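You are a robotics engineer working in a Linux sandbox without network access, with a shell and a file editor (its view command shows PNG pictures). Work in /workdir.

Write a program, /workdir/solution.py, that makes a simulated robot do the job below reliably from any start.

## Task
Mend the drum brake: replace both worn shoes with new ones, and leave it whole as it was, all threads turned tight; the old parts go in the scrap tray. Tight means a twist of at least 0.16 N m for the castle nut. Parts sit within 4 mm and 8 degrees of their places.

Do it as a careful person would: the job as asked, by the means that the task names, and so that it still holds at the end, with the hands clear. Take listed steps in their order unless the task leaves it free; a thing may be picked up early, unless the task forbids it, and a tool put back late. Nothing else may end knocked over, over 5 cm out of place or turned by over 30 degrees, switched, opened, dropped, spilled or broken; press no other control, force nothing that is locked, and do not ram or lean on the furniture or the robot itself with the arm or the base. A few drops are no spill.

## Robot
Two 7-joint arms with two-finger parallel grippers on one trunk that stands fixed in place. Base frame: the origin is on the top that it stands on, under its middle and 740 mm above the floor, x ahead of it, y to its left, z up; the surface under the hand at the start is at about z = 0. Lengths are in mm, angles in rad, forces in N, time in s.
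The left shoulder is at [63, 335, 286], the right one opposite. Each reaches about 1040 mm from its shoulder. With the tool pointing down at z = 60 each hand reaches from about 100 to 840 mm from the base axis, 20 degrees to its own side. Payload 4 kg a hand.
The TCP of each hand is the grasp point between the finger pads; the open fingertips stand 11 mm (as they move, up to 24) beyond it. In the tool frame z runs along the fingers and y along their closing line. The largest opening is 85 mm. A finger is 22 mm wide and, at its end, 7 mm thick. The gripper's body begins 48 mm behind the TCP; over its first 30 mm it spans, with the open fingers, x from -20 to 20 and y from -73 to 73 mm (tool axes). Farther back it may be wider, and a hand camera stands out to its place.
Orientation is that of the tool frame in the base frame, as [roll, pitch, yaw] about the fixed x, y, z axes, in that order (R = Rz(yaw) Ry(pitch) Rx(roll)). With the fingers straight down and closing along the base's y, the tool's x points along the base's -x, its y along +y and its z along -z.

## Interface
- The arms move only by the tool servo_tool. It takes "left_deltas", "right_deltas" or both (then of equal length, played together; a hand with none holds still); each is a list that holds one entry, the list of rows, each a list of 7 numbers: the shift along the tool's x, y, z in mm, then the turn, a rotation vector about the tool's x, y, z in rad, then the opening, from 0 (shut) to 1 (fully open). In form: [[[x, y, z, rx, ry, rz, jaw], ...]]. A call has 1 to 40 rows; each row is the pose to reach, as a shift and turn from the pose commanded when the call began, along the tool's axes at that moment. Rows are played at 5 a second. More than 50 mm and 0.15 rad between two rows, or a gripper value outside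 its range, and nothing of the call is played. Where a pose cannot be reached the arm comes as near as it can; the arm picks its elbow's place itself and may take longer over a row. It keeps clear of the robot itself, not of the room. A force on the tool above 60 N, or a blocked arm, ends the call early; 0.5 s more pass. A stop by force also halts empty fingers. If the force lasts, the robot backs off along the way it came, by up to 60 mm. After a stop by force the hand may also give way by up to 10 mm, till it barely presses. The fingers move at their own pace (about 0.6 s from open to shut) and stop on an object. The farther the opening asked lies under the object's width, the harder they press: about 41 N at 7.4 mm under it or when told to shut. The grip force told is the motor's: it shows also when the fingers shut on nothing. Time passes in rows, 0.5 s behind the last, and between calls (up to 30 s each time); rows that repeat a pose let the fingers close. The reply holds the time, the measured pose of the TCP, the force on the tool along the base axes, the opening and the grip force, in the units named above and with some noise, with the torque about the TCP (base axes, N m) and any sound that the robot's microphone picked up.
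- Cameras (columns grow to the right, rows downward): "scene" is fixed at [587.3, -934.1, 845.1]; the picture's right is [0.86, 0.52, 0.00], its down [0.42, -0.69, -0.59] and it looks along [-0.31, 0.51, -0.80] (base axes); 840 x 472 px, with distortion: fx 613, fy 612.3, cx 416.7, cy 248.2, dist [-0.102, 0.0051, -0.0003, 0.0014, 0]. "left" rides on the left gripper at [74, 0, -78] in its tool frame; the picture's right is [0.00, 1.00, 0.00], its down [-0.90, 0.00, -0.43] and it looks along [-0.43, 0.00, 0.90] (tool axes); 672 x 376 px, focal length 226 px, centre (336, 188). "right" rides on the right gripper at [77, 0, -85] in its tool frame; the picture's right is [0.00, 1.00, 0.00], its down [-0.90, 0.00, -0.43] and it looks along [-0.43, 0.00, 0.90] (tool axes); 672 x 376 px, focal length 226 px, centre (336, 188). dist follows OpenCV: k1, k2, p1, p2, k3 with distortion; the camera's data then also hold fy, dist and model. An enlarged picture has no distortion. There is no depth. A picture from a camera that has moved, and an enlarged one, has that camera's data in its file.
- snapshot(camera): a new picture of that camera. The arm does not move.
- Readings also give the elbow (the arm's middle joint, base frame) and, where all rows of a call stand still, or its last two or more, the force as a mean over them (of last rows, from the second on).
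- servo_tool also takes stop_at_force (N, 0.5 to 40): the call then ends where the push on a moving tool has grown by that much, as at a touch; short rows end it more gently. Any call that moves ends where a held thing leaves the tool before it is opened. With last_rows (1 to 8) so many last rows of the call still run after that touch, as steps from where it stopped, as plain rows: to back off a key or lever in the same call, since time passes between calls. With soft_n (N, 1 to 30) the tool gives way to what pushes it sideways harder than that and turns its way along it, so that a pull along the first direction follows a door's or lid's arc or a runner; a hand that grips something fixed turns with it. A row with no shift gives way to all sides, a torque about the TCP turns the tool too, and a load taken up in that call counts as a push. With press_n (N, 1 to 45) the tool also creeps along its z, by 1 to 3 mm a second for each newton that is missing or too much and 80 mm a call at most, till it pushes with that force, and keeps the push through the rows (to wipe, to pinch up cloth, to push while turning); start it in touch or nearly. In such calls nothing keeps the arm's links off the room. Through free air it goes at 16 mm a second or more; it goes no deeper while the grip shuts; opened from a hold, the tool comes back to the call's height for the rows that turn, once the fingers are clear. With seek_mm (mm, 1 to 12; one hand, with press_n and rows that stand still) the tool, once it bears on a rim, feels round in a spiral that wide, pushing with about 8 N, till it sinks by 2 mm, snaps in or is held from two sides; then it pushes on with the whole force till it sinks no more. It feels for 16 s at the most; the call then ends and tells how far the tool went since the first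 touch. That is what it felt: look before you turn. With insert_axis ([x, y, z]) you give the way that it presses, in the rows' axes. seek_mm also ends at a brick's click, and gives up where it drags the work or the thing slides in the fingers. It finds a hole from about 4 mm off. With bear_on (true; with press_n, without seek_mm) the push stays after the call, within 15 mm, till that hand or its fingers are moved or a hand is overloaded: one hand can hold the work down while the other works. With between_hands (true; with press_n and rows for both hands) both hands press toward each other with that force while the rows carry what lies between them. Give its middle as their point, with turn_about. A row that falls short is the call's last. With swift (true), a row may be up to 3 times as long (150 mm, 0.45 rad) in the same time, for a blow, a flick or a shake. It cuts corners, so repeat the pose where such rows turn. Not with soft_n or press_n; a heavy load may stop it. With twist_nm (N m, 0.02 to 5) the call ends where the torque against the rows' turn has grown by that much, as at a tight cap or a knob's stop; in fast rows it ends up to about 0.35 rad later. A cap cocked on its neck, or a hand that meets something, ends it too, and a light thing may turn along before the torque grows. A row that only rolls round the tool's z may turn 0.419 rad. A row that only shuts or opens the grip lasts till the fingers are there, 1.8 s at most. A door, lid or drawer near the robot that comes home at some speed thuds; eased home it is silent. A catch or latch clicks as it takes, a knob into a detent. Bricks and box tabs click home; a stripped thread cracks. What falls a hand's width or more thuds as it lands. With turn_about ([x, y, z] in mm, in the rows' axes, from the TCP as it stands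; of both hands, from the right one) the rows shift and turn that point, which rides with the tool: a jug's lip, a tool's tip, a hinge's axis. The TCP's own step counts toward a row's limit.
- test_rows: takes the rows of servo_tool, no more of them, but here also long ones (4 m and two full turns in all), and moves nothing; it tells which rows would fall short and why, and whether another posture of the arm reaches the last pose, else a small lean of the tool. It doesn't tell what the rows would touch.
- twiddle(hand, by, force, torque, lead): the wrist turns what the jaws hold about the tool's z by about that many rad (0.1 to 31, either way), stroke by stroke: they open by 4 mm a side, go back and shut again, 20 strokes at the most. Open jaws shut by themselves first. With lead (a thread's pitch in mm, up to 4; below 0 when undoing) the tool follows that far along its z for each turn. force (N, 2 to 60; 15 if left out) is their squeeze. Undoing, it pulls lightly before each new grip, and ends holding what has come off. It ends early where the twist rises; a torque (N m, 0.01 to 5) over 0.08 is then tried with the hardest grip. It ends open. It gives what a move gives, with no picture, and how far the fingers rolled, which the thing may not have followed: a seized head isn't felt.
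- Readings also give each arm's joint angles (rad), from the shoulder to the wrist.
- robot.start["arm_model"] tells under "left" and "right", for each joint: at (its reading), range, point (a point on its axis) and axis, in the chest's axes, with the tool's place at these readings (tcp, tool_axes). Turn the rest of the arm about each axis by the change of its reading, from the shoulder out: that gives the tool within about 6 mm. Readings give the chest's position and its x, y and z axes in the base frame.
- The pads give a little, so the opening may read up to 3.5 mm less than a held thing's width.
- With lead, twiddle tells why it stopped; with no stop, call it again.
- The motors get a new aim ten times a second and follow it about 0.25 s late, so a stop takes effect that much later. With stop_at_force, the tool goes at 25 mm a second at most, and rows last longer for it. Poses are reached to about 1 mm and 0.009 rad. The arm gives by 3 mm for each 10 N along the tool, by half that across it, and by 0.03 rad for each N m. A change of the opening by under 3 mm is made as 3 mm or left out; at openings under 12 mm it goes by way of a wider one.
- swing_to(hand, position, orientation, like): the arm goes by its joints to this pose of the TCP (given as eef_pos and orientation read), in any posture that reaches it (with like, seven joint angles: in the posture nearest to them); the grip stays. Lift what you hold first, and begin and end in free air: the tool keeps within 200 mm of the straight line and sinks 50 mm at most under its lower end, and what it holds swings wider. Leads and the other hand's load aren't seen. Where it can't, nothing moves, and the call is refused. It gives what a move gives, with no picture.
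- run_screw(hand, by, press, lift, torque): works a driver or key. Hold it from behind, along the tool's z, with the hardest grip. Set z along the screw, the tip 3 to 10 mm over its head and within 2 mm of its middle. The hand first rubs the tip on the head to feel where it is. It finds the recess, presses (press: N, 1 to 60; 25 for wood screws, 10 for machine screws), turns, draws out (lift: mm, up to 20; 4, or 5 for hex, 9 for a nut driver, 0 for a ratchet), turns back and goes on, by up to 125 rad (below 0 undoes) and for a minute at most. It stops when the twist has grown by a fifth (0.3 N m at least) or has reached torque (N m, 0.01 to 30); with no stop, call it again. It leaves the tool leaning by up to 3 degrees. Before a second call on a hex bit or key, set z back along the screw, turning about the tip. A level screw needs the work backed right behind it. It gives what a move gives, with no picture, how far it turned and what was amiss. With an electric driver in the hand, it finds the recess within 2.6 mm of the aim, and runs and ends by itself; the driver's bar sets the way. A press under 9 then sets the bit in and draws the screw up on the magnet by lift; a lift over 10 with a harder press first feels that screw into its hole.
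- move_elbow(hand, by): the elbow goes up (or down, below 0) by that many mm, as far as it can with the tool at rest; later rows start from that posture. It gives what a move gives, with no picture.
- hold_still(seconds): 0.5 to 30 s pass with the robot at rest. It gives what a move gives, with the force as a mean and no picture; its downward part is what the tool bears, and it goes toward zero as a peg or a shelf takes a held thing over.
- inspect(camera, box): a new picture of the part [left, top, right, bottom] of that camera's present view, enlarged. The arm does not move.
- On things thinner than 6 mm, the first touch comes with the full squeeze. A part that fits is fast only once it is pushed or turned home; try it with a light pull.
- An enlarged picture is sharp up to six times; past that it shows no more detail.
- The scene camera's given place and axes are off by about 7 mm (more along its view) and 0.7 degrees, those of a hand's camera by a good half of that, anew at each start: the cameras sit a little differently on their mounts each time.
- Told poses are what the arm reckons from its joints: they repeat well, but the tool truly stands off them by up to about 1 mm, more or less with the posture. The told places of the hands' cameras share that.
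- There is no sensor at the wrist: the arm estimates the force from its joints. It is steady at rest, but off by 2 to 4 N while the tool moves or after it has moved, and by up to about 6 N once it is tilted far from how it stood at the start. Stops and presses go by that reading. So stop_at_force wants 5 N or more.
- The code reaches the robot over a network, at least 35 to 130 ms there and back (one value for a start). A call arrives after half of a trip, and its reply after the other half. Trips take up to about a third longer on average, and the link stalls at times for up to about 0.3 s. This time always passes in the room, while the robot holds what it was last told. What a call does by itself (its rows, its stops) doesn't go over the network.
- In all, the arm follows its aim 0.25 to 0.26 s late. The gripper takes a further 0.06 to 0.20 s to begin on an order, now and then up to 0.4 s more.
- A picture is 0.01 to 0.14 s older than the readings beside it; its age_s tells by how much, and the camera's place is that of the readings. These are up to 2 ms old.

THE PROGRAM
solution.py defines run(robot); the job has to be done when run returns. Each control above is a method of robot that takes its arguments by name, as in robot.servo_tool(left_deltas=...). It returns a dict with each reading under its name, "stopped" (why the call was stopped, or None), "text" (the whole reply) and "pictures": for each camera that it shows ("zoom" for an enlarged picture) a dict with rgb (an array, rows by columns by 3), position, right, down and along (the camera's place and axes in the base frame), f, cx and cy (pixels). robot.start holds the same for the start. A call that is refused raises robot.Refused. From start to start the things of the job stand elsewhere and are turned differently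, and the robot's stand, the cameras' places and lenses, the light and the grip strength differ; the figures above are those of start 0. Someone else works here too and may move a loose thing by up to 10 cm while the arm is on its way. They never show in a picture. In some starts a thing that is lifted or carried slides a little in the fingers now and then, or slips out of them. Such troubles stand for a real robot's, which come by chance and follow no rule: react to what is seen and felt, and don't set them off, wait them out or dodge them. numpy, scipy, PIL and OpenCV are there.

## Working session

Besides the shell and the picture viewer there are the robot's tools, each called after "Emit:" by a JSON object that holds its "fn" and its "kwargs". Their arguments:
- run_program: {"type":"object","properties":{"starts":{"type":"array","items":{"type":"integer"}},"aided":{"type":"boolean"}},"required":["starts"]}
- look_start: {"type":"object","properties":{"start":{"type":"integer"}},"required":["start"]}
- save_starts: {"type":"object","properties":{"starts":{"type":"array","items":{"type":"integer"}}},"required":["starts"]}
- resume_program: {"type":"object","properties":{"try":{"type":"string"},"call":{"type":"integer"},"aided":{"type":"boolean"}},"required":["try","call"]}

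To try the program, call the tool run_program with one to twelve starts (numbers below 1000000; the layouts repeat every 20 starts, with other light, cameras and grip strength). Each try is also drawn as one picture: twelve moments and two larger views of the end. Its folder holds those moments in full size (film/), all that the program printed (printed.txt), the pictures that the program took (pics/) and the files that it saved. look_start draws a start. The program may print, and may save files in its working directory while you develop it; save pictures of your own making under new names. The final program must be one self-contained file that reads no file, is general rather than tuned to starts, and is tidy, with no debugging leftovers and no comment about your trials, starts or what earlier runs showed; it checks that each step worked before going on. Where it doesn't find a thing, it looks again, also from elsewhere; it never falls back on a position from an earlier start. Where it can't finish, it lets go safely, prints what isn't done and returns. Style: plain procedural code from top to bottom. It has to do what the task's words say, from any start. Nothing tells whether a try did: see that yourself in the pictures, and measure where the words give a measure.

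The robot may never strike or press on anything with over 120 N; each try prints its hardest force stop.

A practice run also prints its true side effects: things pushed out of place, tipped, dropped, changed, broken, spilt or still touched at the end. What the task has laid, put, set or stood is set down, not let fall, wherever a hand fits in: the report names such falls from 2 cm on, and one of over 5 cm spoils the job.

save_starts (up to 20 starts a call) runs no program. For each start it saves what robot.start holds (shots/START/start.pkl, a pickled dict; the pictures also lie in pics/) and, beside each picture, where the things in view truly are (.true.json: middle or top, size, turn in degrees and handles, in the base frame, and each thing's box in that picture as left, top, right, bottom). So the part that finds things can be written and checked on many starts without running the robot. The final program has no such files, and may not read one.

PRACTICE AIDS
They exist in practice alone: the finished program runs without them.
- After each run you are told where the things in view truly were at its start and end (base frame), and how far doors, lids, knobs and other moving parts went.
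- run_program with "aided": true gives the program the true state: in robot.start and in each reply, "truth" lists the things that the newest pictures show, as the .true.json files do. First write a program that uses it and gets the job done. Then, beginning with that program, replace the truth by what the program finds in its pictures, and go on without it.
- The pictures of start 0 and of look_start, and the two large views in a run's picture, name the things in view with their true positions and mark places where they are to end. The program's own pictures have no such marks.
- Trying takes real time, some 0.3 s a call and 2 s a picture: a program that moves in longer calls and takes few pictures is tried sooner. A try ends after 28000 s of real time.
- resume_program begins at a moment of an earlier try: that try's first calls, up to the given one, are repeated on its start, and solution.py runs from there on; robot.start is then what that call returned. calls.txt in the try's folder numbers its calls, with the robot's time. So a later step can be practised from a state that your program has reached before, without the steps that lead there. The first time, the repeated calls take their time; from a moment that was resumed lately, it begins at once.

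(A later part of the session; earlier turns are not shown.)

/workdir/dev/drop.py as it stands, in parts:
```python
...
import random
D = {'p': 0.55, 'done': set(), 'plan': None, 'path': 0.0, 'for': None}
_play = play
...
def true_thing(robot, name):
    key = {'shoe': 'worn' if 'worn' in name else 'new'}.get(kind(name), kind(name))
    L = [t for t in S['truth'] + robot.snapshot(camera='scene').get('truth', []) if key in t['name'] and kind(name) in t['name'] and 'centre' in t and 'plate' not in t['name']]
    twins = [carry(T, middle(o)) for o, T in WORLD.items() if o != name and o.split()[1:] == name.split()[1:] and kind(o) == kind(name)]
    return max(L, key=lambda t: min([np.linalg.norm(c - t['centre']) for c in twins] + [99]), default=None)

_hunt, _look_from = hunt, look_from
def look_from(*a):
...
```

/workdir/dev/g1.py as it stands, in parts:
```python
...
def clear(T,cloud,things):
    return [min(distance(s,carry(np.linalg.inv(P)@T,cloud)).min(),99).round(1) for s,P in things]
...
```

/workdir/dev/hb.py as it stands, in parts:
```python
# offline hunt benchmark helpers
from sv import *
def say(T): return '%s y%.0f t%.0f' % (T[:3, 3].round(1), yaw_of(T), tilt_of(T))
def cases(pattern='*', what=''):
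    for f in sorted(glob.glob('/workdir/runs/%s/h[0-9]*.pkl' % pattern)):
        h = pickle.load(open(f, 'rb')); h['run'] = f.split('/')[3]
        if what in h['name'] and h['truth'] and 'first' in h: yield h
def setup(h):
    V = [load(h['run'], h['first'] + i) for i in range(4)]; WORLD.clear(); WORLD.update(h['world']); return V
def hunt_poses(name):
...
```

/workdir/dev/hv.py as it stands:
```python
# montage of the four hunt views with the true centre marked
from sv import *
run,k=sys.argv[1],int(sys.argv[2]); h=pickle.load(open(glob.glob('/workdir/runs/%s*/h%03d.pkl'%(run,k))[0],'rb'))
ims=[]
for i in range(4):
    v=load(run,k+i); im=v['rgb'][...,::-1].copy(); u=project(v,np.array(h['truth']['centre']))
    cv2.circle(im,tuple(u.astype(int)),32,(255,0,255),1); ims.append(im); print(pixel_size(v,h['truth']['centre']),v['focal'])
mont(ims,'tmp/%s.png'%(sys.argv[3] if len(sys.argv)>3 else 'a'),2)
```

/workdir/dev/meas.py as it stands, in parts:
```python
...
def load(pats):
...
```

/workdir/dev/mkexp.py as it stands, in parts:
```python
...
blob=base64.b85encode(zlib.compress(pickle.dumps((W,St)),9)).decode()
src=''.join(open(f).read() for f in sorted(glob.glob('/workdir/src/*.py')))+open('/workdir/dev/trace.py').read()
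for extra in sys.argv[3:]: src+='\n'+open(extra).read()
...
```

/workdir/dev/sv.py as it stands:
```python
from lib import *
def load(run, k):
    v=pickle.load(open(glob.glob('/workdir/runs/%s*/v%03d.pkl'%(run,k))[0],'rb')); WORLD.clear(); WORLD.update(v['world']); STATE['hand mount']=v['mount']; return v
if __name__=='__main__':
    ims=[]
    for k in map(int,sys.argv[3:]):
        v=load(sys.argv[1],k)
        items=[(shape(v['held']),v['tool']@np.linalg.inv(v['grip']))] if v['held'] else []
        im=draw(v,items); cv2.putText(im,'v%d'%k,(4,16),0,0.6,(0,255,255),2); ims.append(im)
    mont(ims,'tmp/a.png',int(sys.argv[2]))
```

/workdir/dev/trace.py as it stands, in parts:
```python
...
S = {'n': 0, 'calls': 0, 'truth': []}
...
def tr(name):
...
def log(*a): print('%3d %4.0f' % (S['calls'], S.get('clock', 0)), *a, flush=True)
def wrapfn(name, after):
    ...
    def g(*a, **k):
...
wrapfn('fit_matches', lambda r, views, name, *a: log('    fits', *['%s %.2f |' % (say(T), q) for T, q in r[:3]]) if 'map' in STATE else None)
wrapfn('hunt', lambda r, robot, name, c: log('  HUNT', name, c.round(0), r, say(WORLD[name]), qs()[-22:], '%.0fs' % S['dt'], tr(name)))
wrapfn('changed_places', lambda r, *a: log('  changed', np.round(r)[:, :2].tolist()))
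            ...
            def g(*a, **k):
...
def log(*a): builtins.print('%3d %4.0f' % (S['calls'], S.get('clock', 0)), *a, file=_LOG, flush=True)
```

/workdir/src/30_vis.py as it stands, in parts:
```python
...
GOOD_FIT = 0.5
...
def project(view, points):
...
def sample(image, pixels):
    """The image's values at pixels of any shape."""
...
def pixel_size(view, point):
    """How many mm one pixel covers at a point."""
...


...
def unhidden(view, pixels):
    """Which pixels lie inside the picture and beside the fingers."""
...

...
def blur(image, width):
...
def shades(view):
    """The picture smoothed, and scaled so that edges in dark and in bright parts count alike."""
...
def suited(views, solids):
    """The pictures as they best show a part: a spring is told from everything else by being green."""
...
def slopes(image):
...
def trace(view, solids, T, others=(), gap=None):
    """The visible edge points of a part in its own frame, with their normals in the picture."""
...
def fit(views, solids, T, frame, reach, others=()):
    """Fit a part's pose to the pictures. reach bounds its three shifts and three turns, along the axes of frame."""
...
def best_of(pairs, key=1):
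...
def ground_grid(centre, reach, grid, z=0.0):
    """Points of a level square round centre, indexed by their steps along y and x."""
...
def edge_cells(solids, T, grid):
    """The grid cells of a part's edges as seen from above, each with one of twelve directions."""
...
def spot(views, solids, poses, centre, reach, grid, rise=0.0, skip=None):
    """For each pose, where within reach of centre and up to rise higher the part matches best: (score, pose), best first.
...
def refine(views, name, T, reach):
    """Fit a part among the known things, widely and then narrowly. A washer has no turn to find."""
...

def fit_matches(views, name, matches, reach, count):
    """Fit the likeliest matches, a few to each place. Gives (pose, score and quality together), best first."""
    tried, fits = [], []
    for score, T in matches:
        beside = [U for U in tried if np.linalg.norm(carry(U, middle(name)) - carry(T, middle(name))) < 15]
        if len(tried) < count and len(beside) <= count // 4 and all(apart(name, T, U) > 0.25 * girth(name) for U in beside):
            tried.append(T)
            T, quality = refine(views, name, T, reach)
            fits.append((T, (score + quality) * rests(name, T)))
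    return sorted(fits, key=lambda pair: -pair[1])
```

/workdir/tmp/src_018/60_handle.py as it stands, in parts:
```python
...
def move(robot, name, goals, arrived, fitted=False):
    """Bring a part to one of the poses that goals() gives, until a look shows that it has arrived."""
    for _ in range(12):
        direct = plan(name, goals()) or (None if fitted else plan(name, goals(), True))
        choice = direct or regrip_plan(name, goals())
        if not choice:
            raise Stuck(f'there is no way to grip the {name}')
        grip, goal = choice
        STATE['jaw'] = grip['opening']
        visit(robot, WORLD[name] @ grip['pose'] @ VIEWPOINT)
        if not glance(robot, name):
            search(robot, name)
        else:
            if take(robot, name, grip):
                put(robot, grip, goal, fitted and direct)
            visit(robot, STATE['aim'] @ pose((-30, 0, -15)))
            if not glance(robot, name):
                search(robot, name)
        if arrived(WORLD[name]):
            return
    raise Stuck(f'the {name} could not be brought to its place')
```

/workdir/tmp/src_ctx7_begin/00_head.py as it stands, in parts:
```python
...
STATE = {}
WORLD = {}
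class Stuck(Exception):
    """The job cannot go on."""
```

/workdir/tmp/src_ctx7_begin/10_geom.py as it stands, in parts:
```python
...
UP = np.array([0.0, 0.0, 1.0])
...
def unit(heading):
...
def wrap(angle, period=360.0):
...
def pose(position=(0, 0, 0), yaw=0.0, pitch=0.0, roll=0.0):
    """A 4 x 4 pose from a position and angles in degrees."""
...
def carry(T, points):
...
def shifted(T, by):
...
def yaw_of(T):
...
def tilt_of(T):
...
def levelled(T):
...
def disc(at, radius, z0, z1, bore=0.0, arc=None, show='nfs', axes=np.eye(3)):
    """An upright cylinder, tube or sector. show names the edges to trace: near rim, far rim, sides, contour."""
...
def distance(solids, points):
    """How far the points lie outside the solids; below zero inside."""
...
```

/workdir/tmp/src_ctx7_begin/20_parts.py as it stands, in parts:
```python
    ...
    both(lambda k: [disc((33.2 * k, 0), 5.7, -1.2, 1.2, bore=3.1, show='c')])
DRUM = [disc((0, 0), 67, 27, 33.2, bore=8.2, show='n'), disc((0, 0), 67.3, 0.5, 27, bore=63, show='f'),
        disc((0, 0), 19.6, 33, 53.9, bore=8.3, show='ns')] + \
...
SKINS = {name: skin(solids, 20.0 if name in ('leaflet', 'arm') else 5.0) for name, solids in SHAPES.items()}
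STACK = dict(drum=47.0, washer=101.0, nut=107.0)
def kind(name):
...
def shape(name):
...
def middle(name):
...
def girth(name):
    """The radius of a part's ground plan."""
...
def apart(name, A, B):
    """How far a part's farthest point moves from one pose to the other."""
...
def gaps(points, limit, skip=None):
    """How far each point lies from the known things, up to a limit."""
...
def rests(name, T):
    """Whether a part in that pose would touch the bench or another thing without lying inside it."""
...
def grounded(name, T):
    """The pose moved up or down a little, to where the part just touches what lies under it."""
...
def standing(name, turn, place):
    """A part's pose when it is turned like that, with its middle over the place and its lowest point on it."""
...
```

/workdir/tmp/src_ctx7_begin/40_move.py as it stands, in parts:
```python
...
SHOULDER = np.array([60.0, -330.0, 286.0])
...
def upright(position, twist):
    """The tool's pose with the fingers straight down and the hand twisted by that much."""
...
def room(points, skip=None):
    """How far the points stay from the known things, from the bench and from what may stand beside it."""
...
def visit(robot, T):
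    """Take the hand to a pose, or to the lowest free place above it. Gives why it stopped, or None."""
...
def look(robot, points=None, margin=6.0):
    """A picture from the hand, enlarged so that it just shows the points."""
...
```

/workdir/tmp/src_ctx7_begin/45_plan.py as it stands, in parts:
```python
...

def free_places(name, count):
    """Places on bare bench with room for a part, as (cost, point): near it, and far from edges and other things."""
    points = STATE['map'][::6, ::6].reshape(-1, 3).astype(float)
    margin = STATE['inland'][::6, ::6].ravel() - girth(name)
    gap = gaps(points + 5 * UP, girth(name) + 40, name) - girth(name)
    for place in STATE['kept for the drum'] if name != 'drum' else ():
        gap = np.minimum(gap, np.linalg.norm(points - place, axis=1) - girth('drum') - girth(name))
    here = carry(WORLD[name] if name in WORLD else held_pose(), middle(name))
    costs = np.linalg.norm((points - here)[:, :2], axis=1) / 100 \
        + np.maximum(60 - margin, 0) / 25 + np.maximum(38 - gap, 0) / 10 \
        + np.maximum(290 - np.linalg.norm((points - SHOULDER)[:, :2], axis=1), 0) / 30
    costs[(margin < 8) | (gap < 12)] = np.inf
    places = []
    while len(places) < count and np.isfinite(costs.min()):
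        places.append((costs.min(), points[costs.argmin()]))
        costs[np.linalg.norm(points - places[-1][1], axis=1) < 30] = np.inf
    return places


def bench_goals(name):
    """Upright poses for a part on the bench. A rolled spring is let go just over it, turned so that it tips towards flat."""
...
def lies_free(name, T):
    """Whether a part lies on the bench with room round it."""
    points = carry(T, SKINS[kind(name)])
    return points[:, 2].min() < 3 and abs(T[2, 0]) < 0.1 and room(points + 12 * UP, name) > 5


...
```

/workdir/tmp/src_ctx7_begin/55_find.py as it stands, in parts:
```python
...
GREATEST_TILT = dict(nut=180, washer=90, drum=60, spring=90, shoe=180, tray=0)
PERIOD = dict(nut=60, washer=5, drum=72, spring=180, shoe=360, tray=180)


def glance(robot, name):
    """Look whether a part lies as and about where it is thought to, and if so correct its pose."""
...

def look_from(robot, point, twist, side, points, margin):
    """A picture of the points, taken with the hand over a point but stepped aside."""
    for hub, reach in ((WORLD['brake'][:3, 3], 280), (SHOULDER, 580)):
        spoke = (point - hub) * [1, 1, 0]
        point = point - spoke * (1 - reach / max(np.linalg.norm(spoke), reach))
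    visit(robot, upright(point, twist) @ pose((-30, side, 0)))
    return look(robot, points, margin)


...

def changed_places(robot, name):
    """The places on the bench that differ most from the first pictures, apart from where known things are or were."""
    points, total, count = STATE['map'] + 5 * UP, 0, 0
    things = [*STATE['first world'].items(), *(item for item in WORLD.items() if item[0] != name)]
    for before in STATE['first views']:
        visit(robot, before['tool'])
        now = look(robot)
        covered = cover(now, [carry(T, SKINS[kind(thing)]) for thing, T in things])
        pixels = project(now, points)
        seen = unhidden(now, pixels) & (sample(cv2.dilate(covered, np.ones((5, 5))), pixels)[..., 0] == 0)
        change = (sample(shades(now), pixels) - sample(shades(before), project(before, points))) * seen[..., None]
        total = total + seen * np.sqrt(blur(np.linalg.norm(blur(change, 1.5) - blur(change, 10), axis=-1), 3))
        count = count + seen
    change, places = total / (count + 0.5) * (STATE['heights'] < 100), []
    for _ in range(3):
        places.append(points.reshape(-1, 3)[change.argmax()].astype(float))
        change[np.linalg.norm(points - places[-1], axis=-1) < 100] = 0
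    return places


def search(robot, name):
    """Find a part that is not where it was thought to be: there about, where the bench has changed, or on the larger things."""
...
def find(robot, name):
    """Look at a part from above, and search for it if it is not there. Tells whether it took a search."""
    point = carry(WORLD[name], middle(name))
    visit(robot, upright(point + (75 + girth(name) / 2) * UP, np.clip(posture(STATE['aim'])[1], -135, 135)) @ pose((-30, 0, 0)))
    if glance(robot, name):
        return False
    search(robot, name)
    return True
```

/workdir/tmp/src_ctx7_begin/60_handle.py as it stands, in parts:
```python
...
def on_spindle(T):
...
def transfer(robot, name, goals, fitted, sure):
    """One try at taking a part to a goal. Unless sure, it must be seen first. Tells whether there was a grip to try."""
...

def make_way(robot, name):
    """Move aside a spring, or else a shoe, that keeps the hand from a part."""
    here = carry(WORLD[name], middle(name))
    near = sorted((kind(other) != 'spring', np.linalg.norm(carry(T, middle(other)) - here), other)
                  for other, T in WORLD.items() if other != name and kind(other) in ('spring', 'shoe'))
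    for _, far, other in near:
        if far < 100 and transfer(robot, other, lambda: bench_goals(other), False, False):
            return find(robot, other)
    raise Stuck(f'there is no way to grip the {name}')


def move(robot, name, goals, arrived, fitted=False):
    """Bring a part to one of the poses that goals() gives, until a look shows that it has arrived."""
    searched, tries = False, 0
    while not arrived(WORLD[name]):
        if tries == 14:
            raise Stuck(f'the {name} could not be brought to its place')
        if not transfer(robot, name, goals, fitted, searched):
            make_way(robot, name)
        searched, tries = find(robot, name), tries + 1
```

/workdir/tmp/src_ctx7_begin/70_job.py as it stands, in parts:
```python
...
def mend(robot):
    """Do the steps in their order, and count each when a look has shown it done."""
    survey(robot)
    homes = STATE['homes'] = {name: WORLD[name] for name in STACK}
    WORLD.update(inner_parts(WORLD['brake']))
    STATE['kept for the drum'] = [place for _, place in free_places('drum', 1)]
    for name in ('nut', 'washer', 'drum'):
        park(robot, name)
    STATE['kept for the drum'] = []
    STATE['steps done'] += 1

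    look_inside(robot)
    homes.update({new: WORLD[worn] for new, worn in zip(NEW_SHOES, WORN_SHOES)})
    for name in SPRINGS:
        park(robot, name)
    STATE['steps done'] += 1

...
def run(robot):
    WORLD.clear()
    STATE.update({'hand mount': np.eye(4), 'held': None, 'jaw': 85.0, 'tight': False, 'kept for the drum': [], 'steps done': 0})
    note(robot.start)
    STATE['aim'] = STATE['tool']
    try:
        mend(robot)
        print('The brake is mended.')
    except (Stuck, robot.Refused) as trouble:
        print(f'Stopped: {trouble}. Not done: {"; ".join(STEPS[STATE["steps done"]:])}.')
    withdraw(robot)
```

```bash
cd /workdir; python3 - <<'EOF'
p='src/20_parts.py'; s=open(p).read()
s=s.replace("DRUM = [disc((0, 0), 67, 27, 33.2, bore=8.2, show='n'), disc((0, 0), 67.3, 0.5, 27, bore=63, show='f'),","DRUM = [disc((0, 0), 67, 28.6, 33.2, bore=8.2, show='n'), disc((0, 0), 67.3, 0.5, 28.6, bore=63, show='f'),")
open(p,'w').write(s)
p='src/55_find.py'; s=open(p).read()
old=s[s.index("def look_from"):s.index("def changed_places")]
new='''def look_round(robot, point, side, points, margin):
    """Four pictures of the points, taken with the hand over a point but stepped aside in turn."""
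    for hub, reach in ((WORLD['brake'][:3, 3], 280), (SHOULDER, 580)):
        spoke = (point - hub) * [1, 1, 0]
        point = point - spoke * (1 - reach / max(np.linalg.norm(spoke), reach))
    views = []
    for twist in sorted((-135, -45, 45, 135), reverse=bool(STATE['wrist roll'] > 0)):
        visit(robot, upright(point, twist) @ pose((-30, side, 0)))
        views.append(look(robot, points, margin))
    return views


@functools.cache
def all_turns(part):
    """Every way that a kind of part may be turned, in steps."""
    return [pose(yaw=yaw, pitch=tilt) @ pose(yaw=spin) for tilt in range(0, GREATEST_TILT[part] + 1, 15)
            for yaw in np.linspace(0, 360, max(1, round(24 * unit(tilt)[1])), endpoint=False)
            for spin in range(0, PERIOD[part], 15 if tilt % 180 else 5)]


def dark_places(views, centre, top):
    """Where the nut may lie: just over some surface, and darker than its surroundings in every picture."""
    points = np.stack([ground_grid(centre, HUNT_REACH + 20, 2.5, z) for z in np.arange(7, top + 14, 3)], 2)
    darkness = []
    for view in views:
        pixels = project(view, points)
        shade = blur(sample(shades(view).mean(-1), pixels)[..., 0], 0.8)
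        body, ring = (np.sort([np.roll(shade, np.rint(radius * unit(a)[:2]).astype(int), (0, 1)) for a in range(0, 360, 30)], 0)
                      for radius in (3.4, 7.6))
        darkness.append(np.where(unhidden(view, pixels), ring[2:7].mean(0) - body[4:10].mean(0), 0.1).clip(-0.1, 0.4))
    gap = np.minimum(gaps(points, 20, 'nut'), points[..., 2])
    return peaks(points[8:-8, 8:-8], (np.sort(darkness, 0)[:3].mean(0) * (np.abs(gap - 10) < 5))[8:-8, 8:-8], 25)


def peaks(points, scores, spacing):
    """The three points with the best scores that lie some way apart."""
    points, scores, best = np.reshape(points, (-1, 3)).astype(float), np.ravel(scores).astype(float), []
    while len(best) < 3 and scores.max() > 0:
        best.append(points[scores.argmax()])
        scores[np.linalg.norm(points - best[-1], axis=1) < spacing] = 0
    return best


def likely_places(views, name, centre, top):
    """Where the middle of a part may be, round centre and on things up to the height top."""
    if name == 'nut':
        return dark_places(views, centre, top)
    poses = [standing(name, turn, np.zeros(3)) for turn in all_turns(kind(name))]
    matches = spot(views, shape(name), poses, centre, HUNT_REACH, np.clip(girth(name) / 20, 1.8, 3), top + 3, name)
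    fits = fit_matches(views, name, matches, (3, 3, 3, 9, 9, 9), 16)
    return peaks([carry(T, middle(name)) for T, _ in fits], [score - 0.6 for _, score in fits], 12)


def identify(views, name, place):
    """How a part lies whose middle is about at a place, and the quality of that fit."""
    poses = [shifted(turn, (place[2] - 8) * UP - carry(turn, middle(name))) for turn in all_turns(kind(name))]
    matches = spot(views, shape(name), poses, place, 9, np.clip(girth(name) / 30, 0.9, 2), 16, name)
    likeliest = [T for tilt in range(0, 181, 15) for T in [T for _, T in matches if round(tilt_of(T)) == tilt][:2]]
    fits = [refine(views, name, T, (2, 2, 2, 9, 9, 9)) for T in likeliest]
    T, quality = best_of((T, quality * rests(name, T)) for T, quality in fits)
    level, if_level = refine(views, name, grounded(name, levelled(T)), (2, 2, 0, 0, 0, 3))
    return grounded(name, level if tilt_of(T) < 20 and if_level > quality - 0.08 else T), quality


def hunt(robot, name, centre):
    """Look for a part round a place, however it lies and on whatever. Tells whether it is there."""
    centre, size, thought = centre * [1, 1, 0], girth(name), WORLD[name]
    known = np.vstack([carry(T, SKINS[kind(other)]) for other, T in WORLD.items() if other not in (name, 'arm', 'leaflet')])
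    ground = np.vstack([[centre + (HUNT_REACH + size) * unit(a) for a in range(0, 360, 30)],
                        known[np.linalg.norm((known - centre)[:, :2], axis=1) < HUNT_REACH + size]])
    views = look_round(robot, centre + (150 + size) * UP, 70, ground, 12)
    for place in likely_places(views, name, centre, ground[:, 2].max() * (name != 'tray')):
        WORLD[name] = shifted(thought, place - carry(thought, middle(name)))
        T, quality = identify(look_round(robot, place + (65 + size) * UP, 40, place, size + 14), name, place)
        if quality > GOOD_FIT:
            spins = range(0, 360, 72) if name == 'drum' else (0,)
            WORLD[name] = min((T @ pose(yaw=spin) for spin in spins), key=lambda U: abs(wrap(yaw_of(U) - yaw_of(thought))))
            return True
    WORLD[name] = thought
    return False


'''
s=s.replace(old,new)
s=s.replace("PERIOD = dict(nut=60, washer=5, drum=72, spring=180, shoe=360, tray=180)\n","PERIOD = dict(nut=60, washer=5, drum=72, spring=180, shoe=360, tray=180)\nHUNT_REACH = 110.0\n")
s=s.replace('''    change, places = total / (count + 0.5) * (STATE['heights'] < 100), []
    for _ in range(3):
        places.append(points.reshape(-1, 3)[change.argmax()].astype(float))
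        change[np.linalg.norm(points - places[-1], axis=-1) < 100] = 0
    return places
''','''    return peaks(points, total / (count + 0.5) * (STATE['heights'] < 100), 100)
''')
open(p,'w').write(s)
EOF
cat > dev/h5.py <<'EOF'
from hb import *
if __name__ == '__main__':
  for h in cases(sys.argv[1],sys.argv[2]):
    if h['result'] is not False: continue
    V=[load(h['run'],h['last']+1+i) for i in range(4)]; WORLD.clear(); WORLD.update(h['world']); name=h['name']; c=np.array(h['truth']['centre'])
    t0=time.time(); T,q=identify(V,name,c+[3,-2,3])
    print(h['run'],h['first'],name,'true',h['truth']['tilt'],h['truth']['yaw'],'%.0fs'%(time.time()-t0),say(T),'q%.2f'%q,(carry(T,middle(name))-c).round(1),flush=True)
EOF
python3 dev/h5.py '025*' nut & python3 dev/h5.py '025*' shoe; wait
```

```text
025_start111 11 nut true 180 -167.0 34s [ 255.6 -400.8   95.5] y133 t180 q0.85 [-0.5  0.2 -0.1]
025_start111 34 nut true 90 -101.0 36s [ 325.9 -488.6   12.6] y15 t90 q0.77 [-0.4 -0.2  0.6]
025_start117 46 second worn shoe true 168 52.0 73s [ 373.8 -521.8   34.6] y52 t168 q0.58 [ 0.2 -0.2  1. ]
025_start111 49 nut true 0 28.0 26s [ 334.5 -479.9    0.6] y148 t0 q0.83 [-0.4  0.1  0.2]
025_start117 11 nut true 0 -34.0 26s [ 325.8 -344.2   80.4] y86 t0 q0.91 [-0.2 -0.2  0. ]
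025_start119 11 nut true 0 47.0 26s [ 295.9 -431.5   80.3] y47 t0 q0.89 [-0.1 -0.5 -0.1]
```

```bash
cd /workdir; python3 - <<'EOF'
p='src/60_handle.py'; s=open(p).read()
old=s[s.index("def make_way"):]
new='''def make_way(robot, name):
    """Move aside a loose part that keeps the hand from another: a spring before any other, and the drum last."""
    points, order = carry(WORLD[name], SKINS[kind(name)]), ['spring', 'washer', 'nut', 'shoe', 'drum']
    near = sorted((order.index(kind(other)), distance(shape(other), carry(np.linalg.inv(T), points)).min(), other)
                  for other, T in WORLD.items() if other != name and kind(other) in order and not (other in STACK and on_spindle(T)))
    for _, gap, other in near:
        if gap < 50:
            find(robot, other)
            if transfer(robot, other, lambda: bench_goals(other), False, True):
                return find(robot, other)
    raise Stuck(f'there is no way to grip the {name}')


def move(robot, name, goals, arrived, fitted=False):
    """Bring a part to one of the poses that goals() gives, until a look shows that it has arrived."""
    tries = 0
    while not arrived(WORLD[name]):
        if tries == 14:
            raise Stuck(f'the {name} could not be brought to its place')
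        if not transfer(robot, name, goals, fitted, tries > 0) and tries > 0:
            make_way(robot, name)
        find(robot, name)
        tries += 1


'''
s=s.replace(old,new); open(p,'w').write(s)
p='src/55_find.py'; s=open(p).read()
s=s.replace('''if it is not there. Tells whether it took a search."""''','''if it is not there."""''')
s=s.replace('''    if glance(robot, name):
        return False
    search(robot, name)
    return True
''','''    if not glance(robot, name):
        search(robot, name)
''')
open(p,'w').write(s)
p='src/45_plan.py'; s=open(p).read()
s=s.replace('''    gap = gaps(points + 5 * UP, girth(name) + 40, name) - girth(name)
    for place in STATE['kept for the drum'] if name != 'drum' else ():
        gap = np.minimum(gap, np.linalg.norm(points - place, axis=1) - girth('drum') - girth(name))
''','''    gap = np.minimum(gaps(points + 5 * UP, girth(name) + 40, name), off_kept_place(name, points)) - girth(name)
''')
s=s.replace('''        + np.maximum(290 - np.linalg.norm((points - SHOULDER)[:, :2], axis=1), 0) / 30
''','''        + np.maximum(np.abs(np.linalg.norm((points - SHOULDER)[:, :2], axis=1) - 430) - 140, 0) / 30
''')
s=s.replace('''def free_places(name, count):''','''def off_kept_place(name, points):
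    """How far the points lie from the place on the bench that is kept free for the drum."""
    if name == 'drum' or STATE['kept place'] is None:
        return np.inf
    return np.linalg.norm((points - STATE['kept place'])[:, :2], axis=1) - girth('drum')


def free_places(name, count):''')
s=s.replace('''    return points[:, 2].min() < 3 and abs(T[2, 0]) < 0.1 and room(points + 12 * UP, name) > 5
''','''    return points[:, 2].min() < 3 and room(points + 12 * UP, name) > 5 and np.min(off_kept_place(name, points)) > 8
''')
open(p,'w').write(s)
p='src/70_job.py'; s=open(p).read()
s=s.replace("STATE['kept for the drum'] = [place for _, place in free_places('drum', 1)]","STATE['kept place'] = next((place for _, place in free_places('drum', 1)), None)")
s=s.replace("STATE['kept for the drum'] = []","STATE['kept place'] = None").replace("'kept for the drum': []","'kept place': None")
open(p,'w').write(s)

p='dev/drop.py'; s=open(p).read()
old=s[s.index("_hunt, _look_from"):]
new='''_hunt, _look_round = hunt, look_round
def look_round(robot, *a):
    return _look_round(robot, *a)
wrapfn('look', lambda *a, **k: D.setdefault('truths', []).extend(S['truth']))
def hunt(robot, name, centre):
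    D['truths'] = []; first = S['n'] + 1; world = dict(WORLD)
    r = _hunt(robot, name, centre); S['truth'] = D['truths']; t = true_thing(robot, name) if name != 'tray' else None
    pickle.dump(dict(name=name, centre=centre, first=first, last=S['n'], truth=t, world=world, result=r and WORLD[name]), open('h%03d.pkl' % first, 'wb'))
    if not t:
        log('  ** no truth for', name); return r
    tilt = tilt_of(WORLD[name]); off = np.linalg.norm(carry(WORLD[name], middle(name)) - t['centre'])
    inside = np.abs((t['centre'] - centre)[:2]).max() < 105
    good = r and off < 5 and min(abs(tilt - t['tilt']), abs(180 - tilt - t['tilt']) if kind(name) in ('washer', 'spring') else 99) < 12
    log('  ** hunt', name, 'v%d' % first, 'OK' if good else 'WRONG' if r else 'MISSED' if inside else 'outside', t['centre'], t['yaw'], t['tilt'])
    if good or (not r and not inside) or (r and off < 5): return r
    c, size = np.array(t['centre']), girth(name); WORLD[name] = world[name]
    WORLD[name], q = identify(_look_round(robot, c + (65 + size) * UP, 40, c, size + 14), name, c)
    log('  ** repaired', say(WORLD[name]), 'q %.2f' % q, tr(name))
    return True
'''
s=s.replace(old,new); open(p,'w').write(s)
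p='dev/trace.py'; s=open(p).read()
s=s.replace("wrapfn('hunt',","wrapfn('likely_places', lambda r, *a: log('    places', np.round(r).tolist(), '%.0fs' % S['dt']))\nwrapfn('identify', lambda r, views, name, place: log('    identify', say(r[0]), 'q %.2f' % r[1], 'v%d' % (S['n'] - 3), '%.0fs' % S['dt']))\nwrapfn('hunt',")
open(p,'w').write(s)
EOF
cat > dev/h6.py <<'EOF'
from hb import *
import os
if len(sys.argv)>3: exec(open(sys.argv[3]).read(), hunt.__globals__)
seen=set()
for h in cases(sys.argv[1],sys.argv[2]):
    c=np.array(h['truth']['centre']); key=(h['run'],h['name'],tuple((c/40).round()))
    if key in seen or np.abs(c-h['centre'])[:2].max()>105: continue
    seen.add(key); V=setup(h); name=h['name']; centre=h['centre']*[1,1,0]; t0=time.time(); g=hunt.__globals__; out={}
    known = np.vstack([carry(T, SKINS[kind(other)]) for other, T in WORLD.items() if other not in (name, 'arm', 'leaflet')])
    top=known[np.linalg.norm((known - centre)[:, :2], axis=1) < HUNT_REACH + girth(name),2].max(initial=0)
    fm=g['fit_matches']
    def spy(views,name,matches,*a):
        out['m']=matches; out['f']=fm(views,name,matches,*a); return out['f']
    g['fit_matches']=spy; P=g['likely_places'](V,name,centre,top); g['fit_matches']=fm
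    d=lambda T: np.linalg.norm(carry(T,middle(name))-c)
    extra=''
    if out: extra='spot true %.2f false %.2f; fit true %.2f false %.2f'%(max([s for s,T in out['m'] if d(T)<10]+[0]),max([s for s,T in out['m'] if d(T)>20]+[0]),max([s for T,s in out['f'] if d(T)<10]+[0]),max([s for T,s in out['f'] if d(T)>20]+[0]))
    print(h['run'],h['first'],name,'t',h['truth']['tilt'],'%.0fs'%(time.time()-t0),'places',[round(np.linalg.norm(p-c)) for p in P],extra,flush=True)
EOF
python3 - <<'EOF'
import pickle,numpy as np
v=[pickle.load(open('/workdir/runs/023_start44/v%03d.pkl'%k,'rb')) for k in range(99,103)]
print([ (t['name'],t.get('centre'),t.get('tilt')) for t in v[0]['truth'] if 'worn' in t['name']]); print({k:T[:3,3].round(0) for k,T in v[0]['world'].items() if 'worn' in k or k=='tray'})
print([x['tool'][:3,3].round(0) for x in v])
EOF
grep -n "HUNT" runs/023_start44/log.txt | cut -c1-200
```

```text
[('worn shoe', [319.0, -419.0, 59.0], 0), ('worn shoe', [189.0, -159.0, 18.0], 0)]
{'tray': array([ 160., -139.,    0.]), 'second worn shoe': array([ 297., -396.,   45.]), 'first worn shoe': array([ 222., -187.,   99.])}
[array([  84., -132.,  211.]), array([ 153., -216.,  212.]), array([ 236., -147.,  211.]), array([168., -64., 212.])]
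27: 90  426   HUNT drum [ 441. -504.   27.] True [ 441.5 -504.3    0.7] y90.2 t0.1 .28 0.30 0.84 0.85 v23 22s  TRUE d[-0.5 -0.2  0.9] y-54.0 t0
40:126  528   HUNT second spring [ 318. -374.   66.] True [ 317.9 -374.7   67.5] y135.9 t3.1 .28 0.32 0.66 0.68 v35 17s  TRUE d[-0.1  0.3  1.5] y-44.0 t0
154:228  777   HUNT first worn shoe [ 195. -167.  113.] False [ 222.2 -187.2   99.3] y143.6 t1.2 .14 0.12 0.15 0.17 v56 37s  TRUE d[ 6.1 -8.4 95.2] y135.0 t0
171:254  871   HUNT first worn shoe [ 587. -356.    5.] False [ 222.2 -187.2   99.3] y143.6 t1.2 .22 0.24 0.29 0.34 v68 47s  TRUE d[ 6.1 -8.4 95.2] y135.0 t0
192:280  950   HUNT first worn shoe [389. -62.   5.] False [ 222.2 -187.2   99.3] y143.6 t1.2 .10 0.13 0.30 0.27 v76 47s  TRUE d[ 6.1 -8.4 95.2] y135.0 t0
205:299 1018   HUNT first worn shoe [ 269. -104.    5.] False [ 222.2 -187.2   99.3] y143.6 t1.2 .12 0.13 0.11 0.12 v84 38s  TRUE d[ 6.1 -8.4 95.2] y135.0 t0
215:313 1078   HUNT first worn shoe [ 297. -396.    0.] False [ 222.2 -187.2   99.3] y143.6 t1.2 .33 0.37 0.31 0.20 v90 53s  TRUE d[-123.9  251.6   54.2] y-46.0 t0
226:330 1146   HUNT first worn shoe [ 442. -504.    1.] False [ 222.2 -187.2   99.3] y143.6 t1.2 .22 0.21 0.17 0.06 v98 58s  TRUE d[ 6.1 -8.4 95.2] y135.0 t0
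238:346 1214   HUNT first worn shoe [ 160. -139.    0.] True [  86.8 -220.6   27.3] y91.3 t115.3 53 0.52 0.00 0.00 v104 45s  TRUE d[-94.  -33.8  31.2] y135.0 t0
```

```bash
cd /workdir; python3 - <<'EOF'
import pickle,numpy as np
for k,c in ((99,[160,-139,0.]),(51,[195,-167,0.])):
    v=pickle.load(open('/workdir/runs/023_start44/v%03d.pkl'%k,'rb')); print(v['tool'][:3,3].round(0))
    pickle.dump(dict(name='first worn shoe',centre=np.array(c),first=k,last=k+5,truth=dict(centre=[189,-159,18],yaw=135,tilt=0),world=v['world'],result=True),open('/workdir/runs/023_start44/h%03d.pkl'%k,'wb'))
EOF
python3 dev/hv.py 023_start44 51 b > /dev/null
python3 dev/h6.py '02[35]*' shoe & (python3 dev/h6.py '025*' spring;  python3 dev/h6.py '025*' washer; python3 dev/h6.py '025*' drum); wait
```

```text
[  84. -132.  211.]
[ 268. -191.  211.]
025_start101 21 first spring t 180 27s places [93] spot true 0.00 false 0.40; fit true 0.00 false 0.85
023_start44 51 first worn shoe t 0 54s places [41, 106, 87] spot true 0.42 false 0.47; fit true 0.00 false 0.83
025_start101 35 second spring t 160 29s places [2, 18] spot true 0.37 false 0.29; fit true 1.00 false 0.40
025_start111 78 first spring t 38 26s places [1, 27] spot true 0.32 false 0.33; fit true 0.92 false 0.69
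025_start117 38 second spring t 180 28s places [0] spot true 0.40 false 0.27; fit true 1.19 false 0.50
025_start117 46 second worn shoe t 168 73s places [163, 142, 159] spot true 0.30 false 0.46; fit true 0.00 false 0.73
025_start118 29 first spring t 173 24s places [2, 15] spot true 0.41 false 0.39; fit true 1.11 false 0.62
025_start118 44 second spring t 180 25s places [2, 18] spot true 0.47 false 0.29; fit true 1.16 false 0.48
025_start119 35 first spring t 14 24s places [1] spot true 0.43 false 0.34; fit true 1.23 false 0.00
025_start119 46 second spring t 90 25s places [2, 23, 20] spot true 0.44 false 0.30; fit true 1.08 false 0.65
025_start104 14 washer t 0 8s places [1, 109, 142] spot true 0.84 false 0.47; fit true 1.77 false 0.86
025_start111 66 drum t 0 22s places [1] spot true 0.44 false 0.25; fit true 1.07 false 0.53
025_start118 17 drum t 0 21s places [1] spot true 0.41 false 0.25; fit true 1.19 false 0.53
```

View /workdir/tmp/b.png

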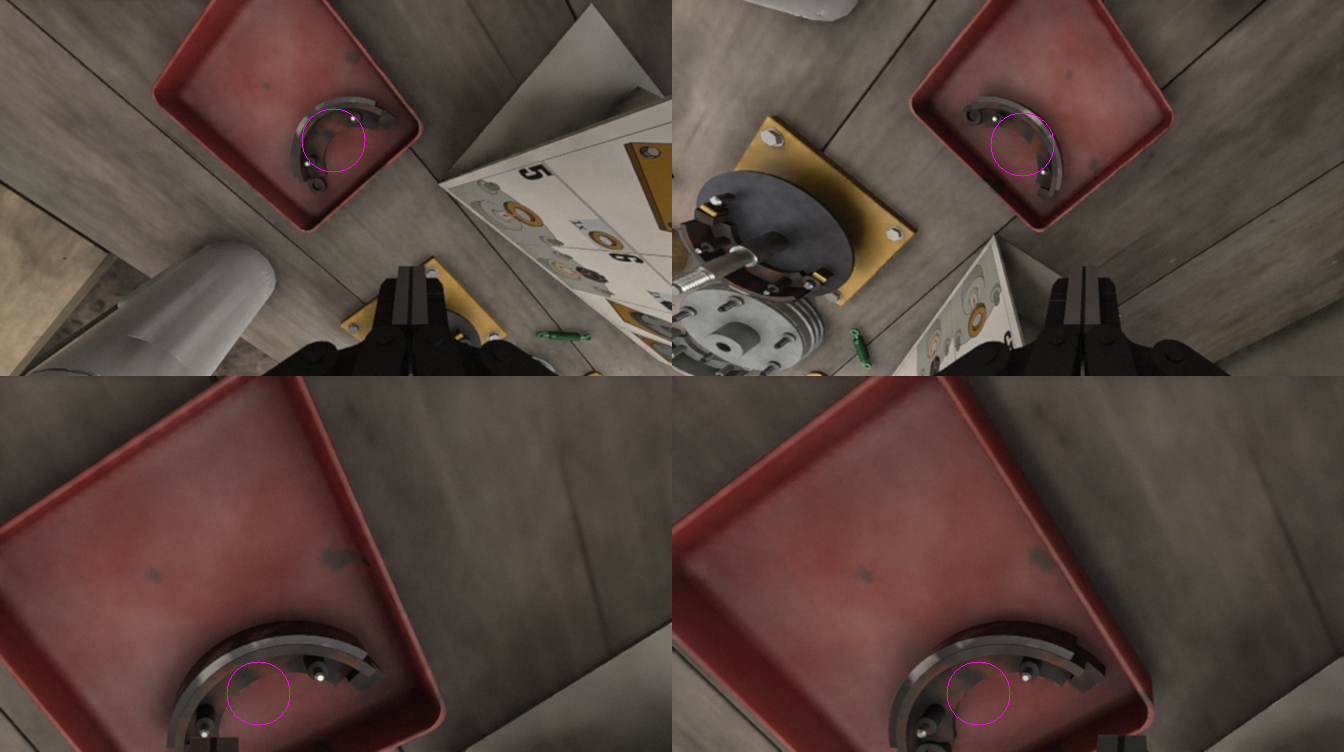

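```bash
cd /workdir; python3 - <<'EOF'
import pickle,numpy as np,os
os.remove('/workdir/runs/023_start44/h051.pkl')
for k,c in ((49,[195,-167,0.]),):
    v=pickle.load(open('/workdir/runs/023_start44/v%03d.pkl'%k,'rb')); print(v['tool'][:3,3].round(0))
    pickle.dump(dict(name='first worn shoe',centre=np.array(c),first=k,last=k+5,truth=dict(centre=[189,-159,18],yaw=135,tilt=0),world=v['world'],result=True),open('/workdir/runs/023_start44/h%03d.pkl'%k,'wb'))
EOF
cat > dev/h7.py <<'EOF'
# stage-1 field variants: true vs false spot scores
from hb import *
MODE={}
def responses(views, points):
    R, N = [], []
    for view in views:
        pixels = project(view, points)
        gx, gy = slopes(sample(shades(view), pixels))
        seen = unhidden(view, pixels)
        if MODE.get('mask'): seen = seen & (sample(view['explained'], pixels)[..., 0] == 0)
        R.append(seen * ((gx + 1j * gy) ** 2).sum(-1) / ((gx * gx + gy * gy).sum(-1) + MODE['c'] ** 2)); N.append(seen)
    R, N = np.array(R, np.complex64), np.array(N)
    turn = np.exp(-1j * math.pi / 6 * np.arange(12)).astype(np.complex64)
    if MODE['how'] in ('mean', 'square'):
        e = R.sum(0) / np.maximum(N.sum(0), 2 if MODE['how']=='mean' else 3)
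        if MODE['how'] == 'square': e = e * np.abs(e)
        return np.multiply.outer(turn, e).real
    r = np.multiply.outer(turn, R).real
    return (r.sum(1) - r.max(1)) / np.maximum(N.sum(0) - 1, 2)
_cells={}
def spot2(views, name, poses, centre, reach, grid, rise):
    solids=shape(name)
    views = [dict(view, shades=blur(shades(view), 0.35 * grid / pixel_size(view, centre))) for view in suited(views, solids)]
    if kind(name) not in _cells: _cells[kind(name)]=[edge_cells(solids, T, grid) for T in poses]
    models=_cells[kind(name)]
    border, half, layers = np.abs(np.vstack(models)[:, :2]).max() + 1, int(reach / grid), int(rise / grid) + 1
    levels, size = np.unique(np.unique(np.vstack(models)[:, 2])[:, None] + np.arange(layers)), 2 * half + 1
    field = np.zeros((12, levels.max() + 1, size + 2 * border, size + 2 * border), np.int16)
    for level in levels[levels > 0]:
        points = ground_grid(centre, (half + border + 0.5) * grid, grid, level * grid)
        gap = np.minimum(gaps(points, 2 * border * grid, name), level * grid)
        field[:, level] = np.rint(60 * responses(views, points) * (gap > 0.6 * grid) * (gap < 2 * border * grid))
    out = []
    for T, cells in zip(poses, models):
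        score = np.zeros((layers, size, size), np.int16)
        for x, y, z, direction in (cells + [border, border, 0, 0]).tolist():
            score += field[direction, z:z + layers, y:y + size, x:x + size]
        z, y, x = np.unravel_index(score.argmax(), score.shape)
        out.append((score[z, y, x] / 60, len(cells), shifted(T, centre * [1, 1, 0] + grid * np.array([x - half, y - half, z])), carry(T, middle(name))[2]))
    return out
def explain(view, name):
    mask = np.zeros(view['rgb'].shape[:2], np.uint8)
    for other, T in WORLD.items():
        if other not in (name, 'arm'):
            line = trace(view, shape(other), T, [], 1.5 * pixel_size(view, T[:3, 3]))
            for u in project(view, carry(T, line['points'])): cv2.circle(mask, tuple(np.rint(u).astype(int).tolist()), 3, 255, -1)
    view['explained'] = mask
if __name__=='__main__':
  for h in cases(sys.argv[1],sys.argv[2]):
    c=np.array(h['truth']['centre']); V=setup(h); name=h['name']; centre=h['centre']*[1,1,0]
    known = np.vstack([carry(T, SKINS[kind(other)]) for other, T in WORLD.items() if other not in (name, 'arm', 'leaflet')])
    top=known[np.linalg.norm((known - centre)[:, :2], axis=1) < HUNT_REACH + girth(name),2].max(initial=0)
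    poses=[standing(name, turn, np.zeros(3)) for turn in all_turns(kind(name))]
    for v in V: explain(v, name)
    for mode in eval(sys.argv[3]):
        MODE.clear(); MODE.update(mode); t0=time.time()
        out=spot2(V,name,poses,centre,110,np.clip(girth(name) / 20, 1.8, 3),top+3)
        d=np.array([np.linalg.norm(carry(T,middle(name))-c) for _,_,T,_ in out]); s,n,hm=(np.array([o[k] for o in out]) for k in (0,1,3))
        txt=[]
        for ch,pr in ((0,0),(0.1,0),(0.1,0.002)):
            e=(s-ch*(n+5))/(n.max()+5)-pr*(hm-hm.min()); k=np.where(d>20,e,-9).argmax()
            txt.append('true %.3f false %.3f (t%.0f z%.0f)'%(e[d<10].max(initial=0),e[k],tilt_of(out[k][2]),carry(out[k][2],middle(name))[2]))
        print(h['run'],h['first'],mode,'%.0fs'%(time.time()-t0),' | '.join(txt),flush=True)
EOF
M="[dict(how='mean',c=0.04),dict(how='square',c=0.04),dict(how='drop',c=0.04),dict(how='square',c=0.02),dict(how='drop',c=0.02),dict(how='drop',c=0.02,mask=1),dict(how='square',c=0.02,mask=1)]"
python3 dev/h7.py '023*' shoe "$M" > tmp/o1.txt & python3 dev/h7.py '025*' shoe "$M" > tmp/o2.txt; wait; cat tmp/o1.txt tmp/o2.txt
```

```text
[ 122. -144.  212.]
023_start44 49 {'how': 'mean', 'c': 0.04} 21s true 0.423 false 0.362 (t75 z44) | true 0.333 false 0.297 (t75 z44) | true 0.333 false 0.255 (t105 z32)
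023_start44 49 {'how': 'square', 'c': 0.04} 10s true 0.328 false 0.280 (t75 z44) | true 0.238 false 0.227 (t105 z32) | true 0.238 false 0.203 (t105 z32)
023_start44 49 {'how': 'drop', 'c': 0.04} 10s true 0.327 false 0.312 (t75 z41) | true 0.237 false 0.254 (t105 z32) | true 0.237 false 0.229 (t105 z32)
023_start44 49 {'how': 'square', 'c': 0.02} 11s true 0.367 false 0.357 (t75 z44) | true 0.277 false 0.291 (t75 z44) | true 0.277 false 0.251 (t105 z32)
023_start44 49 {'how': 'drop', 'c': 0.02} 10s true 0.352 false 0.365 (t75 z44) | true 0.262 false 0.300 (t75 z44) | true 0.262 false 0.262 (t75 z31)
023_start44 49 {'how': 'drop', 'c': 0.02, 'mask': 1} 11s true 0.352 false 0.300 (t75 z34) | true 0.262 false 0.247 (t105 z29) | true 0.262 false 0.222 (t105 z29)
023_start44 49 {'how': 'square', 'c': 0.02, 'mask': 1} 11s true 0.367 false 0.299 (t105 z34) | true 0.277 false 0.248 (t105 z34) | true 0.277 false 0.214 (t105 z34)
023_start44 99 {'how': 'mean', 'c': 0.04} 10s true 0.363 false 0.362 (t75 z44) | true 0.273 false 0.297 (t75 z44) | true 0.273 false 0.263 (t105 z29)
023_start44 99 {'how': 'square', 'c': 0.04} 10s true 0.276 false 0.294 (t105 z29) | true 0.186 false 0.243 (t105 z29) | true 0.186 false 0.218 (t105 z29)
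023_start44 99 {'how': 'drop', 'c': 0.04} 11s true 0.260 false 0.321 (t75 z44) | true 0.170 false 0.271 (t105 z36) | true 0.170 false 0.241 (t105 z29)
023_start44 99 {'how': 'square', 'c': 0.02} 10s true 0.312 false 0.361 (t75 z41) | true 0.222 false 0.295 (t75 z41) | true 0.222 false 0.258 (t105 z29)
023_start44 99 {'how': 'drop', 'c': 0.02} 10s true 0.282 false 0.380 (t75 z41) | true 0.192 false 0.315 (t75 z41) | true 0.192 false 0.272 (t75 z41)
023_start44 99 {'how': 'drop', 'c': 0.02, 'mask': 1} 10s true 0.282 false 0.332 (t105 z29) | true 0.192 false 0.281 (t105 z29) | true 0.192 false 0.257 (t105 z29)
023_start44 99 {'how': 'square', 'c': 0.02, 'mask': 1} 10s true 0.312 false 0.320 (t105 z26) | true 0.222 false 0.269 (t105 z26) | true 0.222 false 0.244 (t105 z26)
025_start117 46 {'how': 'mean', 'c': 0.04} 42s true 0.231 false 0.434 (t0 z17) | true 0.161 false 0.344 (t0 z17) | true 0.161 false 0.344 (t0 z17)
025_start117 46 {'how': 'square', 'c': 0.04} 32s true 0.000 false 0.395 (t0 z17) | true 0.000 false 0.304 (t0 z17) | true 0.000 false 0.304 (t0 z17)
025_start117 46 {'how': 'drop', 'c': 0.04} 31s true 0.000 false 0.352 (t0 z17) | true 0.000 false 0.262 (t0 z17) | true 0.000 false 0.262 (t0 z17)
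025_start117 46 {'how': 'square', 'c': 0.02} 31s true 0.000 false 0.417 (t0 z17) | true 0.000 false 0.327 (t0 z17) | true 0.000 false 0.327 (t0 z17)
025_start117 46 {'how': 'drop', 'c': 0.02} 29s true 0.153 false 0.364 (t0 z17) | true 0.083 false 0.274 (t0 z17) | true 0.083 false 0.274 (t0 z17)
025_start117 46 {'how': 'drop', 'c': 0.02, 'mask': 1} 30s true 0.114 false 0.244 (t105 z30) | true 0.043 false 0.191 (t105 z30) | true 0.043 false 0.159 (t105 z30)
025_start117 46 {'how': 'square', 'c': 0.02, 'mask': 1} 31s true 0.165 false 0.232 (t105 z30) | true 0.094 false 0.179 (t105 z30) | true 0.094 false 0.147 (t105 z30)
```

```bash
cd /workdir; python3 - <<'EOF'
p='src/30_vis.py'; s=open(p).read()
old=s[s.index("def fit_matches"):]
new='''def fit_matches(views, name, matches, reach, count, trust=1.0):
    """Fit a count of the likeliest matches of each tilt, two to a place at most. Gives (pose, quality + trust * score), best first."""
    tried, fits = {}, []
    for score, T in matches:
        alike = tried.setdefault(round(tilt_of(T)), [])
        beside = [U for U in alike if np.linalg.norm(carry(U, middle(name)) - carry(T, middle(name))) < 15]
        if len(alike) < count and len(beside) < 2 and all(apart(name, T, U) > 0.25 * girth(name) for U in beside):
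            alike.append(T)
            T, quality = refine(views, name, T, reach)
            fits.append((T, (quality + trust * score) * rests(name, T)))
    return sorted(fits, key=lambda pair: -pair[1])


'''
s=s.replace(old,new); open(p,'w').write(s)
p='src/55_find.py'; s=open(p).read()
s=s.replace("fits = fit_matches(views, name, matches, (3, 3, 3, 9, 9, 9), 16)","fits = fit_matches(views, name, matches, (3, 3, 3, 9, 9, 9), 3)")
s=s.replace('''    likeliest = [T for tilt in range(0, 181, 15) for T in [T for _, T in matches if round(tilt_of(T)) == tilt][:2]]
    fits = [refine(views, name, T, (2, 2, 2, 9, 9, 9)) for T in likeliest]
    T, quality = best_of((T, quality * rests(name, T)) for T, quality in fits)
''','''    T, quality = fit_matches(views, name, matches, (2, 2, 2, 9, 9, 9), 2, 0)[0]
''')
open(p,'w').write(s)
EOF
python3 dev/h6.py '02[35]*' shoe & (python3 dev/h6.py '025*' spring;  python3 dev/h6.py '025*' washer; python3 dev/h6.py '025*' drum); wait
```

```text
025_start101 21 first spring t 180 27s places [93] spot true 0.00 false 0.40; fit true 0.00 false 0.85
025_start101 35 second spring t 160 33s places [2] spot true 0.37 false 0.29; fit true 1.05 false 0.53
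023_start44 49 first worn shoe t 0 64s places [1, 37, 66] spot true 0.44 false 0.44; fit true 1.17 false 0.84
025_start111 78 first spring t 38 28s places [0, 27, 19] spot true 0.32 false 0.33; fit true 0.97 false 0.65
025_start117 38 second spring t 180 29s places [0] spot true 0.40 false 0.27; fit true 1.19 false 0.57
025_start117 46 second worn shoe t 168 82s places [146, 106, 110] spot true 0.30 false 0.46; fit true 0.00 false 0.81
025_start118 29 first spring t 173 32s places [2, 23] spot true 0.41 false 0.39; fit true 1.11 false 0.62
025_start118 44 second spring t 180 25s places [2, 16] spot true 0.47 false 0.29; fit true 1.17 false 0.49
025_start119 35 first spring t 14 24s places [1, 12] spot true 0.43 false 0.34; fit true 1.23 false 0.00
025_start119 46 second spring t 90 25s places [1, 14] spot true 0.44 false 0.30; fit true 1.10 false 0.00
025_start104 14 washer t 0 7s places [1, 117, 117] spot true 0.84 false 0.47; fit true 1.75 false 0.91
025_start111 66 drum t 0 20s places [1] spot true 0.44 false 0.25; fit true 1.07 false 0.51
025_start118 17 drum t 0 20s places [1] spot true 0.41 false 0.25; fit true 1.19 false 0.53
```

```bash
cd /workdir
sed -i "s/^D = {'p': 0.55,/D = {'p': 0.7, 'seed': 1,/" dev/drop.py; cat src/*.py dev/trace.py dev/drop.py > solution.py; python3 -c "
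import ast;ast.parse(open('solution.py').read())
import solution"; python3 -m pyflakes solution.py 2>&1 | head -3; grep -n "look_from\|roll_flat\|kept for" solution.py
```

```text
python3.13: No module named pyflakes
```

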